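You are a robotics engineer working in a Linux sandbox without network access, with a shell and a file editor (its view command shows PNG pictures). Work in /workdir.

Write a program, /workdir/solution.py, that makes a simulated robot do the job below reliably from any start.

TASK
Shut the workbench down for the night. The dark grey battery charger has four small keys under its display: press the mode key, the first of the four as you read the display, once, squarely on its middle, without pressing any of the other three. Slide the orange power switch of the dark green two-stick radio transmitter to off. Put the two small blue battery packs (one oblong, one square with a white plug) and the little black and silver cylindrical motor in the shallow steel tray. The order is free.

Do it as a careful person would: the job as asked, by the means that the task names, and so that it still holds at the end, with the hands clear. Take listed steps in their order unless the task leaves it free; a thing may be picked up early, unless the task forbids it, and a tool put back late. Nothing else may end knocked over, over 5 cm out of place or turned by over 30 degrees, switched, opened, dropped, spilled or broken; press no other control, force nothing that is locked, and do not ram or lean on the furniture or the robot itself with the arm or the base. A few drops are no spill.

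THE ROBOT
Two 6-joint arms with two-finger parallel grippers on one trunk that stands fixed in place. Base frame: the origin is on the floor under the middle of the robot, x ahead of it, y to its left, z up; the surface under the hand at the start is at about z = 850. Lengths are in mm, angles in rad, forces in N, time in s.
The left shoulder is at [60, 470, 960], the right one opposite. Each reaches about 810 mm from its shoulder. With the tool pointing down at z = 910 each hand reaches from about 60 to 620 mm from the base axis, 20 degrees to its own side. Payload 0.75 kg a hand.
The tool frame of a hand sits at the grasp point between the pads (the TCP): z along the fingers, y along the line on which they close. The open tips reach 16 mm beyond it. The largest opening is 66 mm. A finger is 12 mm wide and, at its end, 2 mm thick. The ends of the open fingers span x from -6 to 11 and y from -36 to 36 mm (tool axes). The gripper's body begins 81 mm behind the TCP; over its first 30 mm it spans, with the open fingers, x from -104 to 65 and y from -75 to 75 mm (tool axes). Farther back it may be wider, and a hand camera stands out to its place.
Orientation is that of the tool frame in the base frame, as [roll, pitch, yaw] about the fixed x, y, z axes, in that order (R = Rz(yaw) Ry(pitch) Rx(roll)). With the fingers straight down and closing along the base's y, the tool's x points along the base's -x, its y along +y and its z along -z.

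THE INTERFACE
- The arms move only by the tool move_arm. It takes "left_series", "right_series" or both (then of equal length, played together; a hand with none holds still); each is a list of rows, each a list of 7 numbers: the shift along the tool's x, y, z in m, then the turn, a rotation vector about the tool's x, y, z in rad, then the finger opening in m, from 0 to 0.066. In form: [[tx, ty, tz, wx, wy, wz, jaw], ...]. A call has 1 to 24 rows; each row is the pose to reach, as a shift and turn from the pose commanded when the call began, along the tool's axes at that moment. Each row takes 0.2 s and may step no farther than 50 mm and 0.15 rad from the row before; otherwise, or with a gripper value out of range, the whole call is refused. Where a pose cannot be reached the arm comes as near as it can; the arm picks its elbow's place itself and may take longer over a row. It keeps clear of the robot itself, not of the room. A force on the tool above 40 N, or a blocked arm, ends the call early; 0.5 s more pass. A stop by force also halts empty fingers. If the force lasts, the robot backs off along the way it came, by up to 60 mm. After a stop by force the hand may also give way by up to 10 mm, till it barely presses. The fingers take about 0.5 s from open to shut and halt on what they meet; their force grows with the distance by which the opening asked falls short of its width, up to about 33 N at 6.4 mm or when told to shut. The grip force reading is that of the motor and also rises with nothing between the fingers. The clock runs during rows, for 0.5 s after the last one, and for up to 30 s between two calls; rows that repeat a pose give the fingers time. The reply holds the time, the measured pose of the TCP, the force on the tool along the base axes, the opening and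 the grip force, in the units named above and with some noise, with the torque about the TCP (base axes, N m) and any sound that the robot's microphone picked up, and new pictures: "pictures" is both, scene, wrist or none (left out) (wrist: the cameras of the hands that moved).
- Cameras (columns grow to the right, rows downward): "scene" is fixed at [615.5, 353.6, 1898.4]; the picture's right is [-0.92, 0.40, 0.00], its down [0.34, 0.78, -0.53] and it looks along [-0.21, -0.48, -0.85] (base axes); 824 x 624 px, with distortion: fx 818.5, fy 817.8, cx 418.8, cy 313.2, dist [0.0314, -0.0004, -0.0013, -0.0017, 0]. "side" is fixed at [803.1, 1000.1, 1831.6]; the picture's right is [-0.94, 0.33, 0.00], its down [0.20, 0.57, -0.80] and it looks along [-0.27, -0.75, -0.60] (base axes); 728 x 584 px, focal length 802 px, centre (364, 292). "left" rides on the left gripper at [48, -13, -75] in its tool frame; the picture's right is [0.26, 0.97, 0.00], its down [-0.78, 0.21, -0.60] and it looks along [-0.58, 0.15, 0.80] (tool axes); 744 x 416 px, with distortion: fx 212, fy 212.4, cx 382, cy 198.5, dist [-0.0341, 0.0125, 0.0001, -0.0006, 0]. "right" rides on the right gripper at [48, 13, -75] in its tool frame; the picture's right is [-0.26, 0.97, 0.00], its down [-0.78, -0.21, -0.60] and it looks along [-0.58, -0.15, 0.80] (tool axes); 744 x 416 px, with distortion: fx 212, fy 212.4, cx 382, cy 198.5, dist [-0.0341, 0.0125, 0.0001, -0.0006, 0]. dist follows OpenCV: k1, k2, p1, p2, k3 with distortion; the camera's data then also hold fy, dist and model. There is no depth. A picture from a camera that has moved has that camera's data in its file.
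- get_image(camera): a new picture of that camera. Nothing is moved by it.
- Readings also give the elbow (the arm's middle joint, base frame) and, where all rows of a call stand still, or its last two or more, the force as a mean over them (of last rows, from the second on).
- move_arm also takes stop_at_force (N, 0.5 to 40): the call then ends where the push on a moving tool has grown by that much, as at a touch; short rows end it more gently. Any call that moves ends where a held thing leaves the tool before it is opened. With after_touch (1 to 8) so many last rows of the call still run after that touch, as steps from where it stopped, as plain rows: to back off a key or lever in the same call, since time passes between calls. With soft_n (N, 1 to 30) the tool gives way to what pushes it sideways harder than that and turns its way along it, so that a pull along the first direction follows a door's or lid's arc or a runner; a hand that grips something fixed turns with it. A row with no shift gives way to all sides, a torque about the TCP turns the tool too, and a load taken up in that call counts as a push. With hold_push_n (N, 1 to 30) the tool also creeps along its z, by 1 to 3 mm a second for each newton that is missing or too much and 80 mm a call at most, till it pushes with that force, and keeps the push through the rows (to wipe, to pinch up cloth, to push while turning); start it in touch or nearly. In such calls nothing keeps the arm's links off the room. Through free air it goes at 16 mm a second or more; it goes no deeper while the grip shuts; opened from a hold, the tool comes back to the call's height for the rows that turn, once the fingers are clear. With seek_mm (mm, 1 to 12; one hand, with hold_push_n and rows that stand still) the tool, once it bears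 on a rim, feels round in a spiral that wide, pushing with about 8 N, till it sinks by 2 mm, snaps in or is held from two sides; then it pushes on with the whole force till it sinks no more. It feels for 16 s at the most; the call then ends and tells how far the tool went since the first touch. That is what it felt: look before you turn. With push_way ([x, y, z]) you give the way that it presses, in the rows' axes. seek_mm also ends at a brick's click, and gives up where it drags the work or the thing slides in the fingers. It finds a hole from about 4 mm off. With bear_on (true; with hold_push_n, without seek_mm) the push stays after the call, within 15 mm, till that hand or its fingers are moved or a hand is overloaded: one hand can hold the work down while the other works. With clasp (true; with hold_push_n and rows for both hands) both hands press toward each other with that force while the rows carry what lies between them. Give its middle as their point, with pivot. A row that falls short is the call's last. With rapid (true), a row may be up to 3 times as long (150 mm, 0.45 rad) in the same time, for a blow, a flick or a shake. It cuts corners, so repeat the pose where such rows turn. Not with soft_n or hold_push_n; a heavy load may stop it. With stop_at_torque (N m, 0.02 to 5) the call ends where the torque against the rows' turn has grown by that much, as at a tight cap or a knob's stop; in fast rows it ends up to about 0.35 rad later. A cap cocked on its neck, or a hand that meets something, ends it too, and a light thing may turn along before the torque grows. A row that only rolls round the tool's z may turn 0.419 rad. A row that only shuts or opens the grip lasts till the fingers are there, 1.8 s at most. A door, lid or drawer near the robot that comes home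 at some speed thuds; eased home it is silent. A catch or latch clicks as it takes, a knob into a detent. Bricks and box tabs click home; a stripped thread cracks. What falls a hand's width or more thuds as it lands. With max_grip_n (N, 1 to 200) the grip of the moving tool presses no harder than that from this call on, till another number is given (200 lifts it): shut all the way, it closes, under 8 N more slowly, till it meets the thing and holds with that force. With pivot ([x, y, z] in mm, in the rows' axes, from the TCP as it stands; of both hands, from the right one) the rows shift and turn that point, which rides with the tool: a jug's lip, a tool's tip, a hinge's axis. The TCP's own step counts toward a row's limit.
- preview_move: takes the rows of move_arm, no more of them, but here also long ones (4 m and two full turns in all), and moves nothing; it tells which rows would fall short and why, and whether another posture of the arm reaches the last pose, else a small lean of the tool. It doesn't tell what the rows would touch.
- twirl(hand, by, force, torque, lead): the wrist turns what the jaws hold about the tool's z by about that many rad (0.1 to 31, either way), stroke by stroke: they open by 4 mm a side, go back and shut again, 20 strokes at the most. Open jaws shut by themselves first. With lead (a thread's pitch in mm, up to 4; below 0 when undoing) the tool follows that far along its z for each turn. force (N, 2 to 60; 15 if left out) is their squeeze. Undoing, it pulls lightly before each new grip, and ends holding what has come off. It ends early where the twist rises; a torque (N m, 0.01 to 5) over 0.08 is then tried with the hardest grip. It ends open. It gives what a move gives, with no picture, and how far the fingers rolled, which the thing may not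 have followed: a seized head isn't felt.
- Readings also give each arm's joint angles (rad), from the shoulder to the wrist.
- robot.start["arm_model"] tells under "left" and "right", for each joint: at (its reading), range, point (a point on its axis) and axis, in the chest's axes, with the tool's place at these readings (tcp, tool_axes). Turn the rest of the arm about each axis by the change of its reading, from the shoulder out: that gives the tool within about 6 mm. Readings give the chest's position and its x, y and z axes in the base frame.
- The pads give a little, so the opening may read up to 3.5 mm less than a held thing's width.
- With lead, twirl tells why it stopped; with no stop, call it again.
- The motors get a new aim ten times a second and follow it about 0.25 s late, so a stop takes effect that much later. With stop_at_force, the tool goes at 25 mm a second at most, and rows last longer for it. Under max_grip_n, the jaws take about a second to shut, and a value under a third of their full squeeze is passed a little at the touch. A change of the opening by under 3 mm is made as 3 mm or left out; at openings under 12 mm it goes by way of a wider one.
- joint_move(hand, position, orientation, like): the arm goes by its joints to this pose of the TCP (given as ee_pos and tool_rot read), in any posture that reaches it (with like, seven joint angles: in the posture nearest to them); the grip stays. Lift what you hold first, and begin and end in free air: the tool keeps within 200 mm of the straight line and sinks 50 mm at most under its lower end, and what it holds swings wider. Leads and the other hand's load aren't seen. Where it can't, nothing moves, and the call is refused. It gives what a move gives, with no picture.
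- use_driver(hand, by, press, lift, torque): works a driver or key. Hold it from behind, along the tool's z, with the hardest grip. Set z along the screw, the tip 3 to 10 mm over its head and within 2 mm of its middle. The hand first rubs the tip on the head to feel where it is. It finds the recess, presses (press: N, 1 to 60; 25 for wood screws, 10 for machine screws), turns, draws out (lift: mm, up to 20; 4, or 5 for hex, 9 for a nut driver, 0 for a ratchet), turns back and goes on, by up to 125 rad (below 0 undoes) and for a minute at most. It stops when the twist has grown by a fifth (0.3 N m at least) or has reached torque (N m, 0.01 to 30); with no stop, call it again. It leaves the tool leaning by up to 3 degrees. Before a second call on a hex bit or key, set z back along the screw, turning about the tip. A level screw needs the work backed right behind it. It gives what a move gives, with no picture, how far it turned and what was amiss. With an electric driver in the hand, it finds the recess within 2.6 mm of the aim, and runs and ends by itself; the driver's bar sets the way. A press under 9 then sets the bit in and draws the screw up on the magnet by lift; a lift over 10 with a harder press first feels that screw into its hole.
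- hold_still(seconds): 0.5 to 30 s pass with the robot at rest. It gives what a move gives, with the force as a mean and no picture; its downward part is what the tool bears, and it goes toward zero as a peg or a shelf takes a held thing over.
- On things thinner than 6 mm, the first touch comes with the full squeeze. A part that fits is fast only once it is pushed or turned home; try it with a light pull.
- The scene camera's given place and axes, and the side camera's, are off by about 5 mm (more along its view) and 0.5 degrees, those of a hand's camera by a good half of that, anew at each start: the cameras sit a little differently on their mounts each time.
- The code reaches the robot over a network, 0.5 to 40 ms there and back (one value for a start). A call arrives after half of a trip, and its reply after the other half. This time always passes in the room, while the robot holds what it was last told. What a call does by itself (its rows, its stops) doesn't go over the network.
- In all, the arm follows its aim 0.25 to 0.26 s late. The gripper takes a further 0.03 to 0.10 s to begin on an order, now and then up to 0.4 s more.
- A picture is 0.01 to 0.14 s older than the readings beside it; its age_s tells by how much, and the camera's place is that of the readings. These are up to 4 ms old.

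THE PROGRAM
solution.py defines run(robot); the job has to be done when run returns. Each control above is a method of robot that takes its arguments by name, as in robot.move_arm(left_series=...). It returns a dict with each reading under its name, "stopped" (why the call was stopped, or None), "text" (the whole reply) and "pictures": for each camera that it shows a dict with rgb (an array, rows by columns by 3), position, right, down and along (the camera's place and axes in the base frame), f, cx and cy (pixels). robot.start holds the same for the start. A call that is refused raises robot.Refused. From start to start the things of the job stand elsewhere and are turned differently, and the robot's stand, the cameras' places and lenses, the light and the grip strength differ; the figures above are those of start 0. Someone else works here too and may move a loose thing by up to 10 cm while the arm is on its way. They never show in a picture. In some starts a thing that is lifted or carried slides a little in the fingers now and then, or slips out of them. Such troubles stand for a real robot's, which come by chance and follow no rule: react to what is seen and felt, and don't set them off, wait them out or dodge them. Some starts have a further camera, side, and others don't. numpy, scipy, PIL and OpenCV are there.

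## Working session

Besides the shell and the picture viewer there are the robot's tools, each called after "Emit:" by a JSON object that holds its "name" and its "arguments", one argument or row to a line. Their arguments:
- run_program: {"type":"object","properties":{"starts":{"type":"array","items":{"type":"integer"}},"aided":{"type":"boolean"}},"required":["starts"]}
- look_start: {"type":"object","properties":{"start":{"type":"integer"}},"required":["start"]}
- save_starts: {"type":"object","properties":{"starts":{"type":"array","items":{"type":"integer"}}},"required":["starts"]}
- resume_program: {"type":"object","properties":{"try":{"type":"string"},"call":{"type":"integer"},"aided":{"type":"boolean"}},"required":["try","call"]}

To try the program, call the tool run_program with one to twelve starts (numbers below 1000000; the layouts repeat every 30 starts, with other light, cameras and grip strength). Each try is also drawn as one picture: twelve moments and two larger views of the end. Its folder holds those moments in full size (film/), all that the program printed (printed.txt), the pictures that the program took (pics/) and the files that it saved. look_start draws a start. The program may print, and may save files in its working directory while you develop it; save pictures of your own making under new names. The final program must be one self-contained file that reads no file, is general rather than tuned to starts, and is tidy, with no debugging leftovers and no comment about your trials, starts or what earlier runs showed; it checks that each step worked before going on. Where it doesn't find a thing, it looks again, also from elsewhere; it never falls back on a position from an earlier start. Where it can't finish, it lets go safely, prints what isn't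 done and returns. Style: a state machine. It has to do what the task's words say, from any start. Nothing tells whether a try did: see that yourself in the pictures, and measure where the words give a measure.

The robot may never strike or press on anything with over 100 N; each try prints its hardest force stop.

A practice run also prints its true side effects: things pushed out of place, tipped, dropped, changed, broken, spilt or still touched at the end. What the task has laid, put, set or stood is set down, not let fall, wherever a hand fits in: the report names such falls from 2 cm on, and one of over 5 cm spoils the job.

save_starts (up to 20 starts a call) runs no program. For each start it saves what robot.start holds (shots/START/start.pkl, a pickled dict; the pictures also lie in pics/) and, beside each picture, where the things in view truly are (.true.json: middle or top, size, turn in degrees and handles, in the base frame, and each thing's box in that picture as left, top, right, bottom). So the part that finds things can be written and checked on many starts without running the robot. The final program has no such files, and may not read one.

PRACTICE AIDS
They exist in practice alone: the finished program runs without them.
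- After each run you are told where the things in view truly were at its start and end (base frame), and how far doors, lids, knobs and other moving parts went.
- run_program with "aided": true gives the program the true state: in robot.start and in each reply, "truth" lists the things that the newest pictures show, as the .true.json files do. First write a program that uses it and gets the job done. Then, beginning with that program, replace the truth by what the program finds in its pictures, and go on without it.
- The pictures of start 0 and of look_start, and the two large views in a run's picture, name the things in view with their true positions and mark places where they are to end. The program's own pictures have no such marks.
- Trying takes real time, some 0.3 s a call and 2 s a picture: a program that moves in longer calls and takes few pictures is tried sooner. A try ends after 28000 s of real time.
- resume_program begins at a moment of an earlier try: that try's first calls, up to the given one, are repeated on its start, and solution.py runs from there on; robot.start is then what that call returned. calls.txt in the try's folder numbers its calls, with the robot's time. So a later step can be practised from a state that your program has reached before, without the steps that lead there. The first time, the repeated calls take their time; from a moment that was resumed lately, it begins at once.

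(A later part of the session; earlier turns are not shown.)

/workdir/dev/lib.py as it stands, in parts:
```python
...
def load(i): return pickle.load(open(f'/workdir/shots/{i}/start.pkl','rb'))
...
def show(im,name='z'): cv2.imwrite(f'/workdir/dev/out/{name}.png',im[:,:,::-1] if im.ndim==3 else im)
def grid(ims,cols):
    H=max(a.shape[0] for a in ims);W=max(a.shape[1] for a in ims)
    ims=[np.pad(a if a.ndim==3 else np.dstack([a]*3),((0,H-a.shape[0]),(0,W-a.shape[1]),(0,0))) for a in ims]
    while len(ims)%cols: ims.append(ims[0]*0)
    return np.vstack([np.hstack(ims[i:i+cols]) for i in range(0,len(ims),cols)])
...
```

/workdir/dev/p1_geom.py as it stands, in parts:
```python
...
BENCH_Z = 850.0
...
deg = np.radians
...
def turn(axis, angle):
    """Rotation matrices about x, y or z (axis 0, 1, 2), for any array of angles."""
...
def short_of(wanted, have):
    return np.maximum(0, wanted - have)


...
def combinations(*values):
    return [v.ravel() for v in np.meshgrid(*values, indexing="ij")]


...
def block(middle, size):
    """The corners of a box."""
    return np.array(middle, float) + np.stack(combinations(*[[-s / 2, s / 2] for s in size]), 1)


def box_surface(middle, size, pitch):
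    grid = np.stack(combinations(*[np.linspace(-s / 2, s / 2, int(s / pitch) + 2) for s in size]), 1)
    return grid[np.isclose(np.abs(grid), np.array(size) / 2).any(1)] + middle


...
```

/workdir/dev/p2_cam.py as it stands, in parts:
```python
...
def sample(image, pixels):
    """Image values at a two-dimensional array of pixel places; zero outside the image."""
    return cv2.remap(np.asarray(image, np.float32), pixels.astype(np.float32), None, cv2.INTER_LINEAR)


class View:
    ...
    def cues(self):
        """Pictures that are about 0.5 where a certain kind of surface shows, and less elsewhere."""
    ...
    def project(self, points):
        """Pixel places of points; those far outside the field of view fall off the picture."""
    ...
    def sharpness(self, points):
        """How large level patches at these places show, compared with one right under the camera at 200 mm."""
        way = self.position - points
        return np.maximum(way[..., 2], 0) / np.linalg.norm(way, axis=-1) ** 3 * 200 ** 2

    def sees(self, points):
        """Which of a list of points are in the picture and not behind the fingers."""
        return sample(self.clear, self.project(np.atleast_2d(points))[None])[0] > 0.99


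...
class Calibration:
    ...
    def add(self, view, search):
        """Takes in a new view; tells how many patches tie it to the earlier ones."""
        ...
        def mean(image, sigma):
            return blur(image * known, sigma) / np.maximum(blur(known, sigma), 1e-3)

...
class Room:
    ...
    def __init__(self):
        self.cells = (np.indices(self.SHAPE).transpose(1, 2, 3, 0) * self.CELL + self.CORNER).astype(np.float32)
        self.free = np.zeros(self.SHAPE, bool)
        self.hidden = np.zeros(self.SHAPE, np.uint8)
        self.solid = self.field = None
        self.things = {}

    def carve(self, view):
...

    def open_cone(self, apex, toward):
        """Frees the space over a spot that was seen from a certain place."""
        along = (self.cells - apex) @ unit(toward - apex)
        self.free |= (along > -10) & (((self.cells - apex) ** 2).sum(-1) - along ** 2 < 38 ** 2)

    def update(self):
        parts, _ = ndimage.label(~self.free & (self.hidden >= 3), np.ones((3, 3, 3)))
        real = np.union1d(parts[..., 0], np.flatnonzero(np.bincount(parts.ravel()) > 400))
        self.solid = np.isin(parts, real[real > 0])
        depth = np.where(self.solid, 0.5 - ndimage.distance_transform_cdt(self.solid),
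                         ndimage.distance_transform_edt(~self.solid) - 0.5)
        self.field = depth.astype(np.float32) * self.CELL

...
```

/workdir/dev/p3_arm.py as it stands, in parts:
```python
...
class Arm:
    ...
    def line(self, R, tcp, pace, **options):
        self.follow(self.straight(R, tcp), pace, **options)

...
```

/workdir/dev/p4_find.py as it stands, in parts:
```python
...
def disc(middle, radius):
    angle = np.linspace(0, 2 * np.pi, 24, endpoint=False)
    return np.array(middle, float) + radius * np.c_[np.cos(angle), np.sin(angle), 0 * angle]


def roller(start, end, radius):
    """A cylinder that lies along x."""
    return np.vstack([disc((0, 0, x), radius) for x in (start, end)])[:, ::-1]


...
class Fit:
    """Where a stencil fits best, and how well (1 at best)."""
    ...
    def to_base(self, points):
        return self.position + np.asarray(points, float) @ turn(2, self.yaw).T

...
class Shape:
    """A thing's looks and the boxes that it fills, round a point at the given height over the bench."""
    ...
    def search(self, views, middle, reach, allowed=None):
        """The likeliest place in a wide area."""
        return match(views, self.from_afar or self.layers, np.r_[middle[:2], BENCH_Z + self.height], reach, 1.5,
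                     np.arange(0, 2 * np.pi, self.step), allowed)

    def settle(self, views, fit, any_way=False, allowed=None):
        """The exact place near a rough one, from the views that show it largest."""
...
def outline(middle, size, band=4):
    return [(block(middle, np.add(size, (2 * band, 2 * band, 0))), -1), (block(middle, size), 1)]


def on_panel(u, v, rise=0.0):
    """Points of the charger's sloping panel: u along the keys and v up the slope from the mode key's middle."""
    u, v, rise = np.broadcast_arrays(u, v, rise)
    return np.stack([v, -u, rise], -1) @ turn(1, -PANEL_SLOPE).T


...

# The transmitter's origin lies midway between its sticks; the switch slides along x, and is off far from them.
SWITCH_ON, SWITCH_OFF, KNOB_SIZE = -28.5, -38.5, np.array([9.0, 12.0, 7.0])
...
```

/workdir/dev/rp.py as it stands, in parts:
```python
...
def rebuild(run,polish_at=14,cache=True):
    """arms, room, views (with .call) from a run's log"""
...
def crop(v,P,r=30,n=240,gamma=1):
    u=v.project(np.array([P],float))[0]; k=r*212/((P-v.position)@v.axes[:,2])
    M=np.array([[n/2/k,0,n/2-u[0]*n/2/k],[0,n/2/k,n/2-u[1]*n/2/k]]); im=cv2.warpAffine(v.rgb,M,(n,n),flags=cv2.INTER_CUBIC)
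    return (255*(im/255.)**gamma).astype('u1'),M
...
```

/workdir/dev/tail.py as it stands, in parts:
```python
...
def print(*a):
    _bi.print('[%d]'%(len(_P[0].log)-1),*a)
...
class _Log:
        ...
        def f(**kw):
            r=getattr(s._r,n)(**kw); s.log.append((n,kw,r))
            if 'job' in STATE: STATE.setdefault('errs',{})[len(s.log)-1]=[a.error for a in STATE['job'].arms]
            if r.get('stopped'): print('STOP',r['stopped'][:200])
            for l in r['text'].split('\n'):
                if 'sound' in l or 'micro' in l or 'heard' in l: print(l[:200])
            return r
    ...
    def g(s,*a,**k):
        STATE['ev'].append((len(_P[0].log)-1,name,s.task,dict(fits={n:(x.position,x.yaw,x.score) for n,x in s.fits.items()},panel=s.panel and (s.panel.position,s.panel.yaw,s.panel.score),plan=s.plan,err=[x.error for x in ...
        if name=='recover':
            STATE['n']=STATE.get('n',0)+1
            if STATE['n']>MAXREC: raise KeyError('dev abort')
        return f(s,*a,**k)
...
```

```bash
cd /workdir/dev; cat lib.py; ls ../shots ../shots/0 ../shots/18; ls ../runs/011_start18; cat ../runs/011_start18/printed.txt; cat ../shots/18/pics/*scene.true.json | head -c 3000
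```

```text
import numpy as np, cv2, pickle, json, glob
from scipy.spatial.transform import Rotation as Rot
from scipy.optimize import least_squares
class Cam:
    def __init__(s,p,dR=None,dt=None):
        s.rgb=p.get('rgb')
        s.c=np.array(p['position'],float)
        R=np.array([p['right'],p['down'],p['along']],float).T
        u,_,vt=np.linalg.svd(R); s.R=u@vt
        s.f=np.array([p['f'],p.get('fy',p['f'])]); s.pp=np.array([p['cx'],p['cy']],float)
        s.d=np.array(p.get('dist',np.zeros(5)),float)
        s.K=np.array([[s.f[0],0,s.pp[0]],[0,s.f[1],s.pp[1]],[0,0,1]])
    def moved(s,w,t=(0,0,0)):
        import copy
        o=copy.copy(s); o.R=Rot.from_rotvec(w).as_matrix()@s.R; o.c=s.c+np.array(t); return o
    def proj(s,X):
        X=np.asarray(X,float); q=(X-s.c)@s.R
        x=q[...,0]/q[...,2]; y=q[...,1]/q[...,2]; r2=x*x+y*y
        k1,k2,p1,p2,k3=s.d; g=1+r2*(k1+r2*(k2+r2*k3))
        return np.stack([x*g+2*p1*x*y+p2*(r2+2*x*x),y*g+p1*(r2+2*y*y)+2*p2*x*y],-1)*s.f+s.pp
    def ray(s,uv):
        uv=np.asarray(uv,float); n=cv2.undistortPointsIter(uv.reshape(-1,1,2),s.K,s.d,None,None,(3,30,1e-8)).reshape(-1,2)
        d=np.c_[n,np.ones(len(n))]@s.R.T; d/=np.linalg.norm(d,axis=1,keepdims=True)
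        return d.reshape(uv.shape[:-1]+(3,))
    def onz(s,uv,z):
        d=s.ray(uv); return s.c+d*((z-s.c[2])/d[...,2])[...,None]
def load(i): return pickle.load(open(f'/workdir/shots/{i}/start.pkl','rb'))
def truth(i,cam=None):
    T={}
    for f in glob.glob(f'/workdir/shots/{i}/pics/*{cam or ""}.true.json'):
        for t in json.load(open(f))['things']:
            if 'centre' in t: T[t['name']]=t
    return T
def ortho(cam,x0,x1,y0,y1,res,z=850,img=None):
    xs=np.arange(x1,x0,-res); ys=np.arange(y1,y0,-res)
    X,Y=np.meshgrid(xs,ys,indexing='ij'); P=np.stack([X,Y,np.full_like(X,z,dtype=float)],-1)
    uv=cam.proj(P); q=(P-cam.c)@cam.R
    bad=(q[...,2]<10)|(np.hypot(q[...,0],q[...,1])>2.3*q[...,2]); uv[bad]=-10
    return cv2.remap(cam.rgb if img is None else img,uv[...,0].astype('f4'),uv[...,1].astype('f4'),cv2.INTER_CUBIC)
def show(im,name='z'): cv2.imwrite(f'/workdir/dev/out/{name}.png',im[:,:,::-1] if im.ndim==3 else im)
def grid(ims,cols):
    H=max(a.shape[0] for a in ims);W=max(a.shape[1] for a in ims)
    ims=[np.pad(a if a.ndim==3 else np.dstack([a]*3),((0,H-a.shape[0]),(0,W-a.shape[1]),(0,0))) for a in ims]
    while len(ims)%cols: ims.append(ims[0]*0)
    return np.vstack([np.hstack(ims[i:i+cols]) for i in range(0,len(ims),cols)])
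def rotv(w): return Rot.from_rotvec(w).as_matrix()
J6=[0,1,3,4,5,6]
class Kin:
    def __init__(s,start,h):
        m=start['arm_model'][h]; s.q0=np.array(m['at'])[J6]; s.rng=np.array(m['range'])[J6]
        s.pt=np.array(m['point'])[J6]+[0,0,960]; ax=np.array(m['axis'])[J6]; s.ax=ax/np.linalg.norm(ax,axis=1,keepdims=True)
        s.T0=np.eye(4); u,_,vt=np.linalg.svd(np.array(m['tool_axes']).T); s.T0[:3,:3]=u@vt; s.T0[:3,3]=np.array(m['tcp'])+[0,0,960]
    def fk(s,q,full=False):
        T=np.eye(4); ax=[];pt=[];Ts=[]
        for a,p,d in zip(s.ax,s.pt,q-s.q0):
            ax.append(T[:3,:3]@a); pt.append(T[:3,:3]@p+T[:3,3])
            E=np.eye(4); E[:3,:3]=cv2.Rodrigues(a*d)[0]; E[:3,3]=p-E[:3,:3]@p; T=T@E; Ts.append(T)
        T=T@s.T0
        if full: return T,np.array(ax),np.array(pt)
        return T
    def jac(s,q):
        T,ax,pt=s.fk(q,True); return T,np.c_[np.cross(ax,T[:3,3]-pt),ax].T
    def ik(s,T,q):
        q=np.array(q,float)
        for _ in range(40):
            C,J=s.jac(q); e=np.r_[T[:3,3]-C[:3,3],200*Rot.from_matrix(T[:3,:3]@C[:3,:3].T).as_rotvec()]; J[3:]*=200
            if np.linalg.norm(e)<1e-3: break
            d=np.linalg.solve(J.T@J+1*np.eye(6),J.T@e); q+=d*min(1,0.3/np.abs(d).max())
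        return q,np.linalg.norm(e)
def pose(r,h):
    T=np.eye(4); T[:3,:3]=Rot.from_euler('xyz',r[h+'_tool_rot']).as_matrix(); T[:3,3]=r[h+'_ee_pos']; return T
def joints(r,h): return np.array(r[h+'_joint angles'])[J6]
def rowT(row):
    T=np.eye(4); T[:3,:3]=rotv(row[3:6]); T[:3,3]=np.array(row[:3])*1000; return T
../shots:
0
1
10
11
12
13
14
15
16
17
18
19
2
20
21
22
23
24
25
26
27
28
29
3
30
31
32
33
34
35
36
37
38
39
4
5
6
7
8
9

../shots/0:
pics
start.pkl

../shots/18:
pics
start.pkl
calls.txt
film
film.png
log.pkl
pics
printed.txt
solution.py
[20] in tray {}
[21] panel [ 813.8 -304.8  882.5] 11 0.10 328
[22] panel [ 813.8 -304.8  882.5] 10 0.12 328
[23] panel [ 814.  -304.8  882.5] 10 0.19 269
[24] panel [ 814.2 -304.5  882.5] 11 0.15 291
[24] press cost 139.01676519605155
[26] panel [ 814.2 -305.6  884. ] 9 0.25 178
[27] panel [ 815.7 -305.9  882.4] 8 0.29 138
[29] STOP stopped in row 5 (right hand): the force on the tool passed its limit at 40 N (the readings are from after the stop); the commanded pose is now the measured one
[30] key: stopped in row 5 (right hand): the force on the tool passed its limit at 40 N (the readings are from after the stop); the commanded pose is now the measured one
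[33] panel [ 815.4 -305.4  882.4] 10 0.11 321
[34] panel [ 815.4 -305.4  882.4] 8 0.28 200
[35] panel [ 814.7 -304.9  882.4] 9 0.25 225
[36] panel [ 815.9 -305.2  882.4] 8 0.14 292
[36] press cost 129.29466237107198
[39] panel [ 814.4 -305.7  884.6] 9 0.25 166
[40] panel [ 815.  -305.8  883.8] 8 0.30 132
[42] aim [-0.   2.3  5. ]
[44] aim [ 0.8 -0.8  4.7]
[46] aim [1.5 2.4 6.2]
[48] aim [1.9 1.5 5.1]
[50] aim [0.3 1.4 5.6]
[52] aim [1.1 0.8 5.8]
[52] key: the fingertips don't come to rest over the key
[55] panel [ 815.3 -305.6  883.8] 8 0.10 327
[56] panel [ 814.5 -305.1  883.8] 8 0.23 215
[57] panel [ 813.5 -304.8  883.8] 8 0.24 229
[58] panel [ 814.  -304.8  883.8] 10 0.16 247
[58] press cost 125.61507747405354
[60] panel [ 815.5 -305.6  883.8] 8 0.25 177
[61] panel [ 814.8 -305.6  883.8] 9 0.27 132
[63] aim [-0.1 -1.2  6.1]
[65] aim [2.6 0.5 5.6]
[67] aim [ 1.3 -0.5  6.3]
[69] aim [0.3 0.8 7.2]
[71] aim [0.4 2.9 6. ]
[73] aim [ 2.2 -1.1  7. ]
[73] key: the fingertips don't come to rest over the key
[73] Traceback (most recent call last):
  File "solution.py", line 1468, in run
    try: j.run()
         ~~~~~^^
  File "solution.py", line 1073, in run
    state = state()
  File "solution.py", line 1461, in g
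    if STATE['n']>MAXREC: raise KeyError('dev abort')
                          ^^^^^^^^^^^^^^^^^^^^^^^^^^^
KeyError: 'dev abort'

[73] cpu 82
{"time_s": 0.0, "things": [{"name": "charger mode key", "centre": [809.0, -312.0, 883.0], "handles": [[808.0, -312.0, 885.0]], "moves": "slides", "axis": [0.43, 0.06, -0.9], "now": -0.0, "shut_open": [0.0, 1.0], "box": [118, 399, 126, 405]}, {"name": "radio power switch", "centre": [456.0, 64.0, 892.0], "handles": [[456.0, 64.0, 894.0]], "moves": "slides", "axis": [1.0, 0.0, 0.0], "now": 10.0, "shut_open": [0.0, 10.0], "box": [472, 480, 483, 493]}, {"name": "flat battery pack", "centre": [496.0, -271.0, 856.0], "size": [30.0, 31.0, 13.0], "yaw": -15.0, "tilt": 0, "foot_top_z": [850.0, 863.0], "box": [335, 376, 355, 389]}, {"name": "steel parts tray", "top": [470.0, -166.0, 852.0], "size": [108.0, 66.0], "yaw": -90.0}, {"name": "small battery pack", "centre": [313.0, -83.0, 855.0], "size": [38.0, 23.0, 10.0], "yaw": 179.0, "tilt": 0, "foot_top_z": [850.0, 860.0], "box": [496, 409, 525, 427]}, {"name": "brushless motor", "centre": [369.0, -276.0, 858.0], "size": [16.0, 21.0, 15.0], "yaw": -72.0, "tilt": 1, "foot_top_z": [850.0, 865.0], "box": [408, 358, 425, 372]}, {"name": "charger minus key", "centre": [811.0, -330.0, 883.0], "handles": [[810.0, -330.0, 885.0]], "moves": "slides", "axis": [0.43, 0.06, -0.9], "now": -0.0, "shut_open": [0.0, 1.0], "box": [115, 394, 124, 399]}, {"name": "charger plus key", "centre": [814.0, -348.0, 883.0], "handles": [[813.0, -348.0, 885.0]], "moves": "slides", "axis": [0.43, 0.06, -0.9], "now": -0.0, "shut_open": [0.0, 1.0], "box": [112, 388, 120, 394]}, {"name": "charger start key", "centre": [816.0, -365.0, 883.0], "handles": [[816.0, -366.0, 885.0]], "moves": "slides", "axis": [0.43, 0.06, -0.9],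 "now": -0.0, "shut_open": [0.0, 1.0], "box": [109, 383, 117, 388]}, {"name": "steering stick", "centre": [484.0, 18.0, 913.0], "handles": [[484.0, 18.0, 916.0]], "moves": "turns", "axis": [1.0, 0.0, 0.0], "pivot": [484.0, 18.0, 880.0], "now": 0.0, "shut_open": [0.0, 25.0], "box": [429, 446, 445, 478]}, {"name": "throttle stick", "centre": [484.0, 110.0, 913.0], "handles": [[484.0, 110.0, 916.0]], "moves": "turns", "axis": [0.0, 1.0, 0.0], "pivot": [484.0, 110.0, 880.0], "now": -0.0, "shut_open": [0.0, 25.0], "box": [468, 493, 485, 529]}, {"name": "radio transmitter", "centre": [484.0, 64.0, 869.0], "size": [176.0, 191.0, 38.0], "yaw": -90.0, "tilt": 0, "foot_top_z": [850.0, 888.0], "box": [369, 439, 563, 585]}, {"name": "steel parts tray", "centre": [470.0, -166.0, 860.0], "size": [130.0, 85.0, 20.0], "yaw": -90.0, "tilt": 0, "foot_top_z": [850.0, 870.0], "box": [345, 380, 432, 448]}, {"name": "cleaning brush", "centre": [630.0, 134.0, 867.0], "size": [95.0, 36.0, 34.0], "yaw": -10.0, "tilt": 0, "foot_top_z": [850.0, 884.0], "box": [306, 568, 407, 628]}]}
```

View /workdir/start0/pics/000_scene.png

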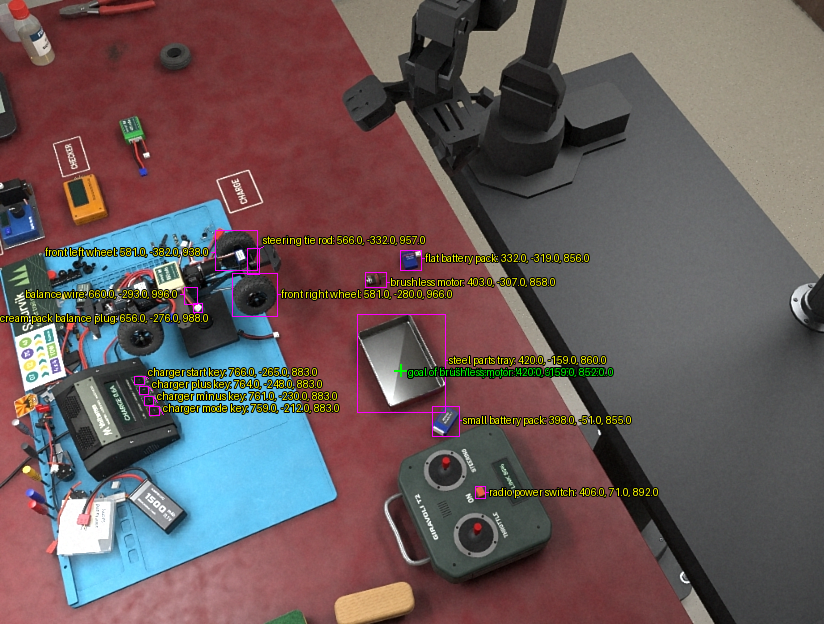

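```bash
cd /workdir/dev; python n9.py 011_start18 011_start2 011_start21
```

```text
011_start18 z [0.89, -0.08, -0.44] x [0.44, 0.3, 0.84] hull hand 4 fore -4 | model hand 4 fore 44 [-19.  75. -73.] [ 19.  75. -73.]
011_start2 z [0.8, -0.27, -0.53] x [0.5, -0.17, 0.85] hull hand 9 fore 58 | model hand 22 fore 70 [ 19.  75. -73.] [ 19. -75. -73.]
011_start21 z [0.87, -0.22, -0.44] x [0.09, -0.81, 0.58] hull hand 11 fore 42 | model hand 24 fore 58 [ 64. -23. -92.] [ 64.  23. -72.]
```

View /workdir/dev/out/z.png

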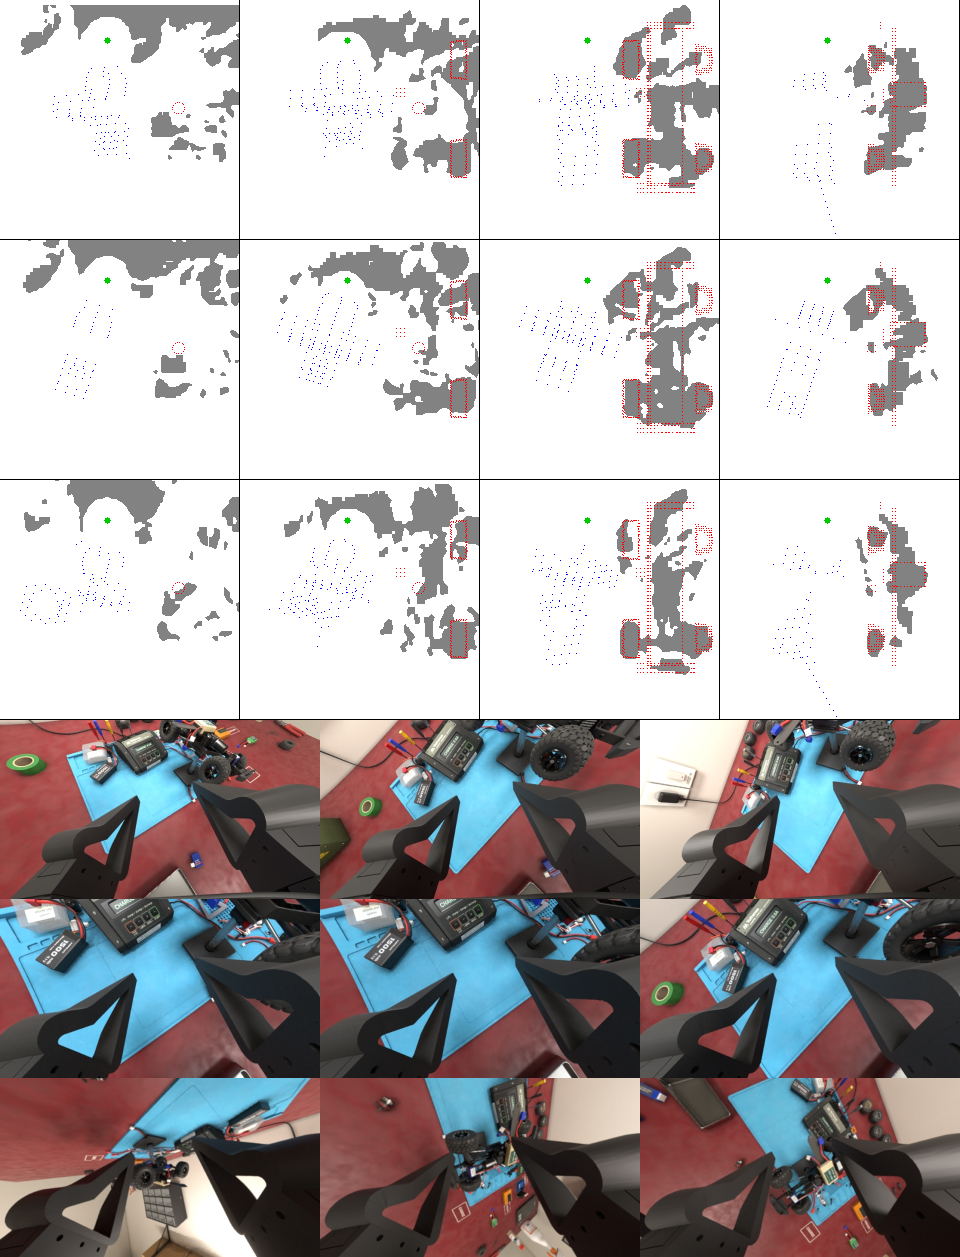

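```bash
cd /workdir/dev; cat > o1.py <<'E'
from rp import *
import model
def wheel(x,side,grow=0):
    return np.vstack([disc((0,0,y),29+grow) for y in (-11-grow,11+grow)])[:,[0,2,1]]+[x,53*side,0]
ROLL=turn(0,deg(15))
def car_parts(grow):
    return [p@ROLL.T for p in (*(wheel(x,s,grow) for x in (-74,74) for s in (-1,1)),block((4,4,14),np.add((235,50,30),2*grow)),block((-118,3,10),np.add((14,84,20),2*grow)))]
CAR=Shape(102,[("ground",[(p,1) for p in car_parts(12)]+[(p,-1) for p in car_parts(0)])],0.3,cell=1.0,step=deg(6))
if __name__=='__main__':
  ims=[]
  for run in sys.argv[1:]:
    arms,room,V,TT,log,ST=rebuild(run); S=V[:14]; K=np.array(TT['charger mode key']['centre'])
    e=ST['ev'][-1][3].get('panel') if 'ev' in ST and ST['ev'] else None
    t=time.time(); f0=CAR.search(S,np.array([650,-300]),(200,300)); f=CAR.settle(S,f0)
    print(run,'coarse',f0.position-K-[-104,-119,69],'%.0f %.2f'%(np.degrees(f0.yaw),f0.score),'fine',f.position-K-[-104,-119,69],'%.1f %.2f'%(np.degrees(f.yaw),f.score),'| key err',e and e[0]-K,'%.1fs'%(time.time()-t))
    for v in sorted(S,key=lambda v:-v.sharpness(f.position)*v.sees(f.position)[0])[:4]:
        im,M=crop(v,f.position,170,300,0.7)
        for p in car_parts(0):
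            u=v.project(f.to_base(p))@M[:,:2].T+M[:,2]; cv2.polylines(im,[cv2.convexHull(u.astype('i4'))],True,(0,255,0),1)
        ims.append(im)
  show(grid(ims[:16],4))
E
python o1.py 011_start18 011_start2 011_start21 009_start19 009_start25 008_start0 010_start18 010_start19 010_start21 009_start2 009_start21
```

```text
011_start18 coarse [6.5 5.  0. ] 180 0.28 fine [-11.5  21.    0. ] 187.6 0.28 | key err [5.8 6.4 0.8] 3.3s
011_start2 coarse [ 5.  -1.5  0. ] 180 0.32 fine [-3.  -3.5  0. ] 175.2 0.31 | key err [ 7.3  2.6 -1.3] 3.3s
011_start21 coarse [ 2.5 -3.5  0. ] 0 0.26 fine [-1.5 -7.5  0. ] 0.0 0.40 | key err [ 1.8 -8.  -0.5] 3.1s
009_start19 coarse [4.  2.5 0. ] 180 0.29 fine [-6.  13.5  0. ] 192.0 0.27 | key err [-0.6  4.1  2.5] 3.2s
009_start25 coarse [ 2.5 -2.   0. ] 180 0.25 fine [ 2.5 -2.   0. ] 178.4 0.27 | key err [14.1 -3.2  1.8] 3.0s
008_start0 coarse [-5. -8.  0.] 180 0.26 fine [-22. -24.   0.] 164.0 0.30 | key err [-2.  -7.5 -0.5] 3.2s
010_start18 coarse [6.5 5.  0. ] 180 0.28 fine [-11.5  23.    0. ] 186.8 0.27 | key err [4.7 6.9 1. ] 3.0s
010_start19 coarse [2.5 2.5 0. ] 180 0.29 fine [-9.5 13.5  0. ] 192.0 0.27 | key err [3.1 1.7 2.1] 2.6s
010_start21 coarse [ 4. -2.  0.] 0 0.27 fine [ 1. -7.  0.] 0.0 0.40 | key err [-197.   387.    -0.5] 3.1s
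009_start2 coarse [ 5.  -1.5  0. ] 180 0.32 fine [-5.  -3.5  0. ] 175.2 0.30 | key err [14.8  2.7  1.8] 3.4s
009_start21 coarse [-0.5 -6.5  0. ] 180 0.26 fine [-0.5 -7.5  0. ] 178.4 0.28 | key err [-243.   383.5   -0.5] 3.5s
```

View /workdir/dev/out/z.png

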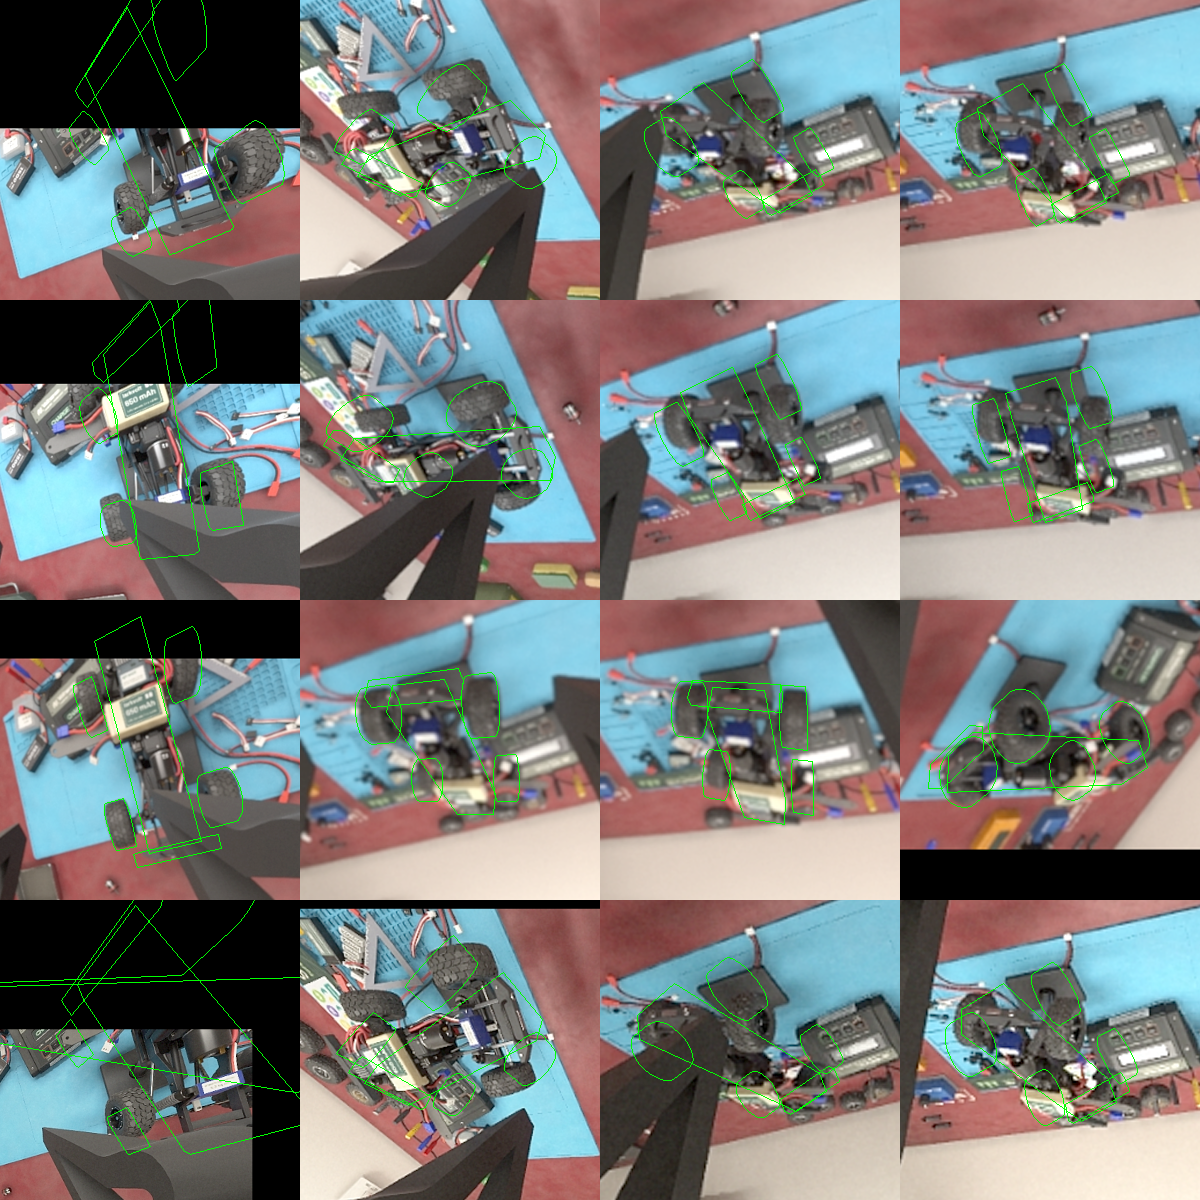

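```bash
cd /workdir/dev; cat > o2.py <<'E'
from o1 import *
from scipy.spatial import cKDTree
M=np.vstack(model.CAR)-[-104,-119,69]; M=M[M[:,2]>-45]
tree=cKDTree(M); G=np.stack(combinations(np.arange(-150,150,5.),np.arange(-100,100,5.),np.arange(-45,70,5.)),1); d=tree.query(G)[0]
from scipy import ndimage as ni
occ=ni.binary_fill_holes((d<4).reshape(60,40,23)).ravel(); IN=G[occ&(d>1)]; OUT=G[~occ&(d>4)&(d<14)]
for run in sys.argv[1:]:
    arms,room,V,TT,log,ST=rebuild(run); S=V[:14]; K=np.array(TT['charger mode key']['centre'])
    e=ST['ev'][-1][3].get('panel')
    f0=CAR.search(S,np.array([650,-300]),(200,300)); out=[]
    for flip in (0,np.pi):
        f=CAR.settle(S,Fit(f0.position,flip,0)); out.append('%s %.1f %.2f'%((f.position-K-[-104,-119,69])[:2],np.degrees(f.yaw),f.score))
    for v in S: room.carve(v)
    room.update(); sol=ni.gaussian_filter(room.solid.astype('f4'),0.7)
    def sc(p):
        F=Fit(np.r_[p[:2],952],p[2]/100,0); g=lambda P: ni.map_coordinates(sol,((F.to_base(P)-room.CORNER)/5).T,order=1).mean()
        return g(OUT)-g(IN)
    from scipy.optimize import minimize
    for flip in (0,np.pi):
        x0=np.r_[f0.position[:2],100*flip]; r=minimize(sc,x0,method='Nelder-Mead',options=dict(initial_simplex=np.vstack([x0,x0+6*np.eye(3)]),xatol=0.2,fatol=1e-3)); out.append('hull %s %.1f %.2f'%(r.x[:2]-K[:2]-[-104,-119],np.degrees(r.x[2]/100),-r.fun))
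    print(run,' | '.join(out),'| key err',e and (e[0]-K)[:2])
E
python o2.py 011_start18 011_start2 011_start21 009_start19 009_start25 008_start0 010_start19 009_start2 009_start21
```

```text
011_start18 [6.5 6. ] 0.8 0.34 | [-11.5  21. ] 187.6 0.28 | hull [7.4 8.4] 0.1 0.28 | hull [17.7  3.6] 180.0 0.18 | key err [5.8 6.4]
011_start2 [7.  0.5] -0.8 0.33 | [-3.  -3.5] 175.2 0.31 | hull [9.4 3.8] 3.7 0.32 | hull [21.3  5.4] 182.4 0.22 | key err [7.3 2.6]
011_start21 [-1.5 -7.5] 0.0 0.40 | [-1.5 -8.5] 177.6 0.28 | hull [ 2.4 -6.6] -0.0 0.32 | hull [14.7 -6.4] 182.4 0.21 | key err [ 1.8 -8. ]
009_start19 [8.  1.5] 0.0 0.41 | [-6.  13.5] 192.0 0.27 | hull [7.5 3.5] 0.0 0.29 | hull [17.4  3.5] 180.1 0.18 | key err [-0.6  4.1]
009_start25 [ 4.5 -2. ] 0.0 0.39 | [ 2.5 -2. ] 178.4 0.27 | hull [ 7.5 -1.5] 0.1 0.32 | hull [22.7 -1.4] 180.1 0.20 | key err [14.1 -3.2]
008_start0 [-1. -8.] -0.8 0.40 | [-22. -24.] 164.0 0.30 | hull [ 2.5 -6.5] -0.0 0.32 | hull [16.5 -6.6] 179.9 0.20 | key err [-2.  -7.5]
010_start19 [7.5 1.5] 0.0 0.40 | [-9.5 13.5] 192.0 0.27 | hull [7.4 3.5] 0.0 0.29 | hull [12.7  3.5] 180.0 0.18 | key err [3.1 1.7]
009_start2 [5.  2.5] 0.8 0.33 | [-5.  -3.5] 175.2 0.30 | hull [10.5  4.2] 3.3 0.32 | hull [25.1  5.8] 182.1 0.21 | key err [14.8  2.7]
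009_start21 [ 0.5 -7.5] 0.0 0.39 | [-0.5 -7.5] 178.4 0.28 | hull [ 2.6 -6.5] -0.0 0.31 | hull [15.7 -5.3] 182.9 0.20 | key err [-243.   383.5]
```

```bash
cd /workdir/dev; cat > o3.py <<'E'
from o1 import *
ims=[]
CH=[block((38,-27,-20),(112,112,26)),block((58,-27,5),(72,112,26))]
for run in ['011_start21','009_start19','011_start2']:
    arms,room,V,TT,log,ST=rebuild(run); S=V[:14]
    f0=CAR.search(S,np.array([650,-300]),(200,300)); f=CAR.settle(S,Fit(f0.position,0,0))
    G=np.stack(combinations(np.arange(-120,0,2.),np.arange(-40,40,2.),np.arange(-10,60,2.)),1); P=f.to_base(G)
    c=np.array([sample(v.cues()['blue'],v.project(P)[None])[0] for v in S]); w=np.array([v.sees(P) for v in S]); s=(c*w).sum(0)/np.maximum(w.sum(0),3)
    k=s>s.max()-0.15; print(run,s.max(),G[k].mean(0),G[k].min(0),G[k].max(0))
    panel=Fit(*ST['ev'][-1][3]['panel'])
    near=sorted([v for v in V if v.sees(panel.position)[0] and v.sees(panel.to_base([50,-27,0]))[0]],key=lambda v:np.linalg.norm(v.position-panel.position))
    for v in near[::max(1,len(near)//4)][:4]:
        im,M=crop(v,panel.to_base([35,-27,0]),110,300,0.7)
        for p in CH:
            u=v.project(panel.to_base(p))@M[:,:2].T+M[:,2]
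            for a in range(8):
                for b in (1,2,4):
                    if not a&b: cv2.line(im,tuple(u[a].astype(int).tolist()),tuple(u[a|b].astype(int).tolist()),(0,255,0),1)
        ims.append(im)
show(grid(ims,4))
E
python o3.py
```

```text
Traceback (most recent call last):
  File "/workdir/dev/o3.py", line 8, in <module>
    c=np.array([sample(v.cues()['blue'],v.project(P)[None])[0] for v in S]); w=np.array([v.sees(P) for v in S]); s=(c*w).sum(0)/np.maximum(w.sum(0),3)
                ~~~~~~^^^^^^^^^^^^^^^^^^^^^^^^^^^^^^^^^^^^^
  File "/workdir/dev/p2_cam.py", line 45, in sample
    return cv2.remap(np.asarray(image, np.float32), pixels.astype(np.float32), None, cv2.INTER_LINEAR)
           ~~~~~~~~~^^^^^^^^^^^^^^^^^^^^^^^^^^^^^^^^^^^^^^^^^^^^^^^^^^^^^^^^^^^^^^^^^^^^^^^^^^^^^^^^^^
cv2.error: OpenCV(4.12.0) /io/opencv/modules/imgproc/src/imgwarp.cpp:1713: error: (-215:Assertion failed) dst.cols < SHRT_MAX && dst.rows < SHRT_MAX && src.cols < SHRT_MAX && src.rows < SHRT_MAX in function 'remap'
```

View /workdir/dev/out/z.png

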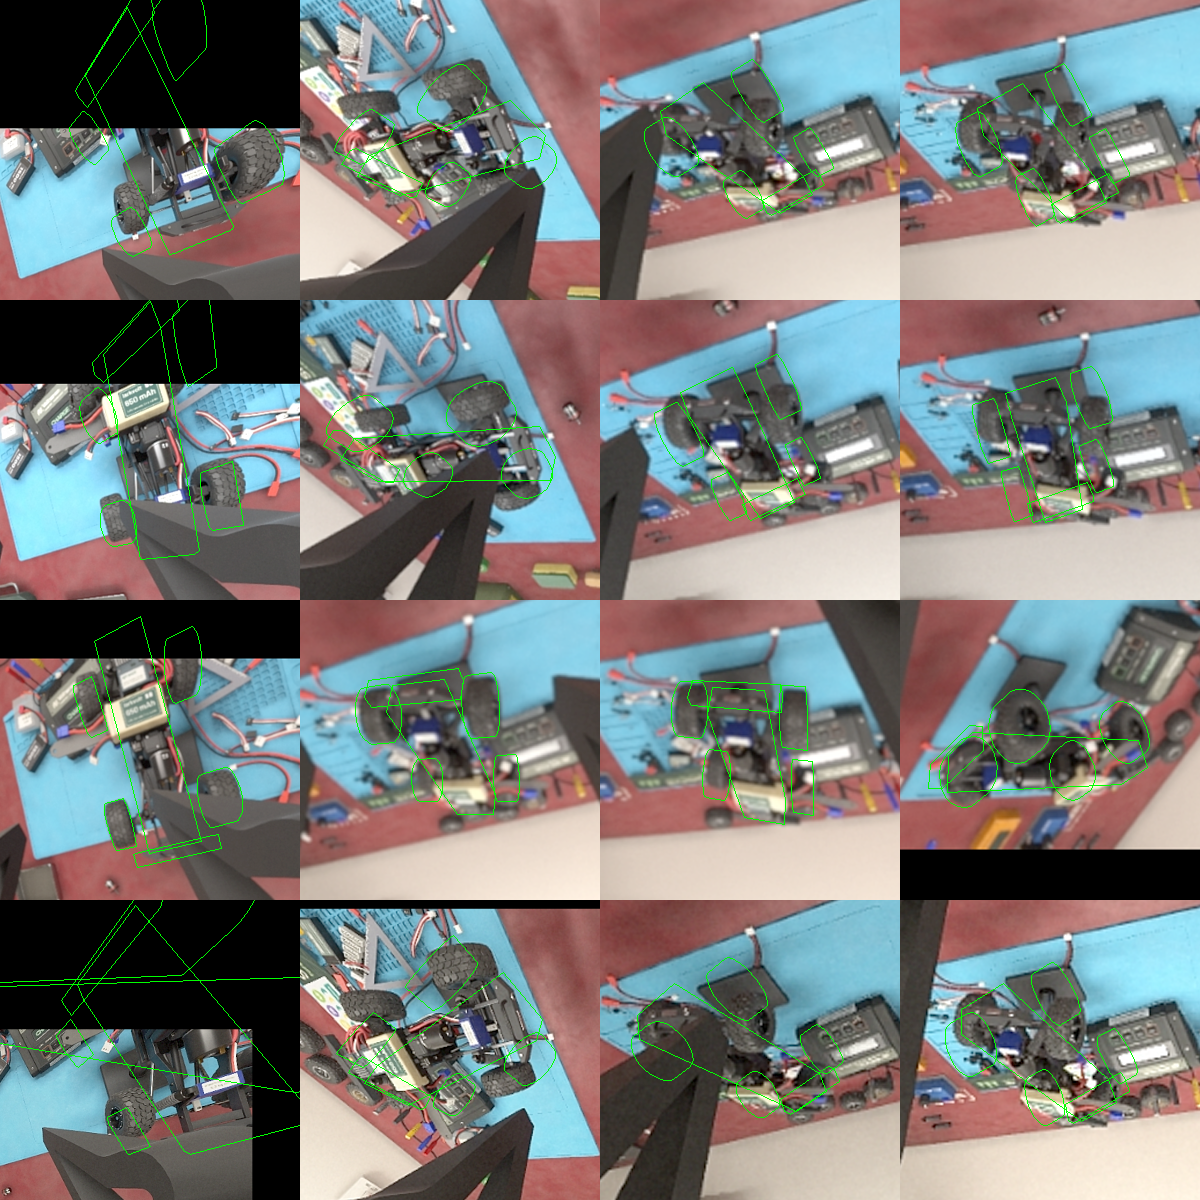

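```bash
cd /workdir/dev; sed -i 's/np.arange(-120,0,2.),np.arange(-40,40,2.),np.arange(-10,60,2.)/np.arange(-120,0,3.),np.arange(-40,40,3.),np.arange(-10,60,3.)/' o3.py; python o3.py
```

```text
011_start21 0.3 [-80.   -5.7  21.9] [-90. -19.  11.] [-69.   8.  32.]
009_start19 0.25 [-83.7  -9.1  20.4] [-108.  -22.    5.] [-72.   2.  41.]
011_start2 0.3 [-79.6  -6.3  21.9] [-93. -19.   8.] [-66.  11.  35.]
```

View /workdir/dev/out/z.png

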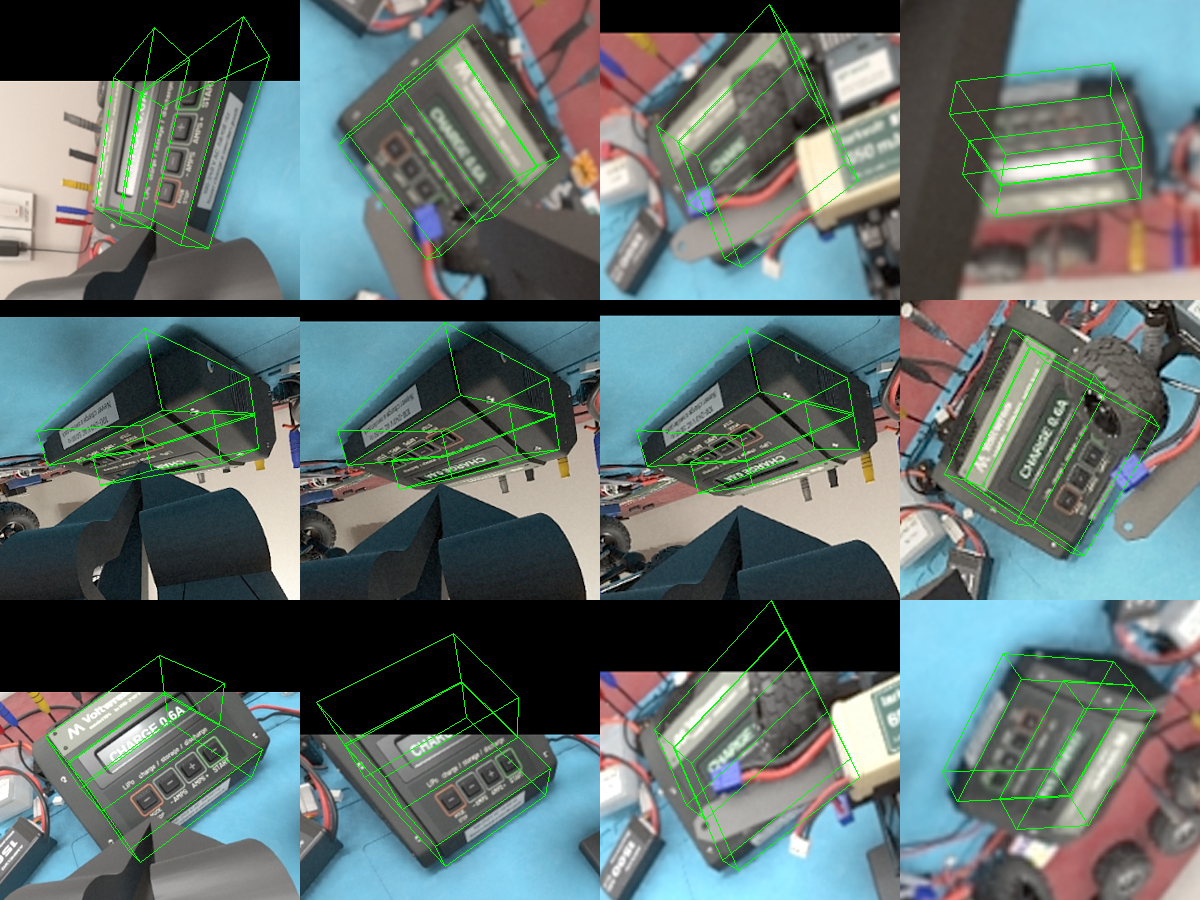

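```bash
cd /workdir/dev; cp -r /workdir/dev/p?_*.py old/; python - <<'E'
import pickle,re
log,ST=pickle.load(open('/workdir/runs/011_start2/log.pkl','rb'))
print([(i,r['heard']) for i,(n,k,r) in enumerate(log) if r.get('heard')][:4])
def sub(f,a,b,n=1):
    s=open(f).read(); assert s.count(a)>=1,(f,a); open(f,'w').write(s.replace(a,b) if n==0 else s.replace(a,b,n))
# Room
sub('p2_cam.py','''        self.things = {}
''','''        self.things, self.fixtures = {}, {}
''')
s=open('p2_cam.py').read()
a=s.index('    def open_cone'); b=s.index('        depth = np.where(self.solid')
s=s[:a]+'''    def fill(self, name, points):
        """Puts a large thing's own surface in the place of its hull, which spreads the more the higher it reaches."""
        filled = np.zeros(self.SHAPE, bool)
        filled[tuple(np.rint((points - self.CORNER) / self.CELL).astype(int).clip(0, np.array(self.SHAPE) - 1).T)] = 1
        aside = ndimage.distance_transform_edt(~filled.any(2))[..., None] * self.CELL
        shadow = aside < 8 + short_of(self.cells[0, 0, :, 2], BENCH_Z + 35)
        self.fixtures[name] = ndimage.binary_fill_holes(filled), shadow

    def update(self):
        hull = ~self.free & (self.hidden >= 3) & ~np.any([shadow for _, shadow in self.fixtures.values()], axis=0)
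        parts, _ = ndimage.label(hull, np.ones((3, 3, 3)))
        real = np.union1d(parts[..., 0], np.flatnonzero(np.bincount(parts.ravel()) > 400))
        self.solid = np.any([np.isin(parts, real[real > 0]), *(filled for filled, _ in self.fixtures.values())], axis=0)
'''+s[b:]
open('p2_cam.py','w').write(s)
sub('p4_find.py','''# The transmitter's origin''','''CHARGER_SURFACE = np.vstack([box_surface((42, -27, -20), (126, 126, 24), 4), box_surface((80, -27, 8), (50, 126, 32), 4),
                             on_panel(*combinations(np.arange(-36, 90, 4), np.arange(-20, 62, 4)))])


def car_parts(grow):
    """Wheels, chassis and bumper of the model car that stands askew on a post, round the middle of its wheels."""
    wheels = [roller(y - 11 - grow, y + 11 + grow, 29 + grow)[:, [1, 0, 2]] + [x, 0, 0]
              for x, y in zip(*combinations([-74, 74], [-53, 53]))]
    return [part @ CAR_ROLL.T for part in (*wheels, *(block(at, np.add(size, 2 * grow)) for at, size in CAR_BOXES[:2]))]


# Chassis, bumpers, battery, its strap and plugs.
CAR_BOXES = [((4, 4, 14), (235, 50, 30)), ((-118, 3, 10), (14, 84, 20)), ((126, 4, 14), (10, 84, 20)),
             ((23, 8, 36), (36, 50, 24)), ((25, 70, 35), (32, 66, 8)), ((1, 55, 21), (9, 24, 9)),
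             ((25, 37, -13), (12, 12, 30))]
CAR_ROLL = turn(0, deg(15))
CAR_SURFACE = np.vstack([*(part for grow in (0, -3, -6, -9) for part in car_parts(grow)[:4]),
                         np.vstack([box_surface(*box, 4) for box in CAR_BOXES]) @ CAR_ROLL.T,
                         box_surface((2, 11, -49), (16, 16, 100), 4), box_surface((2, 11, -94), (70, 70, 10), 4)])
CAR = Shape(102, [("ground", [(part, value) for grow, value in ((12, 1), (0, -1)) for part in car_parts(grow)]),
                  ("blue", outline((-80, -6, 22), (20, 26, 12), 10))], 0.2, cell=1.0, step=deg(6))

# The transmitter's origin''')
E
grep -n "CAR_SURFACE" p4_find.py
```

```text
[(30, 'click, click'), (34, 'click'), (40, 'click'), (41, 'click')]
148:CAR_SURFACE = np.vstack([*(part for grow in (0, -3, -6, -9) for part in car_parts(grow)[:4]),
```

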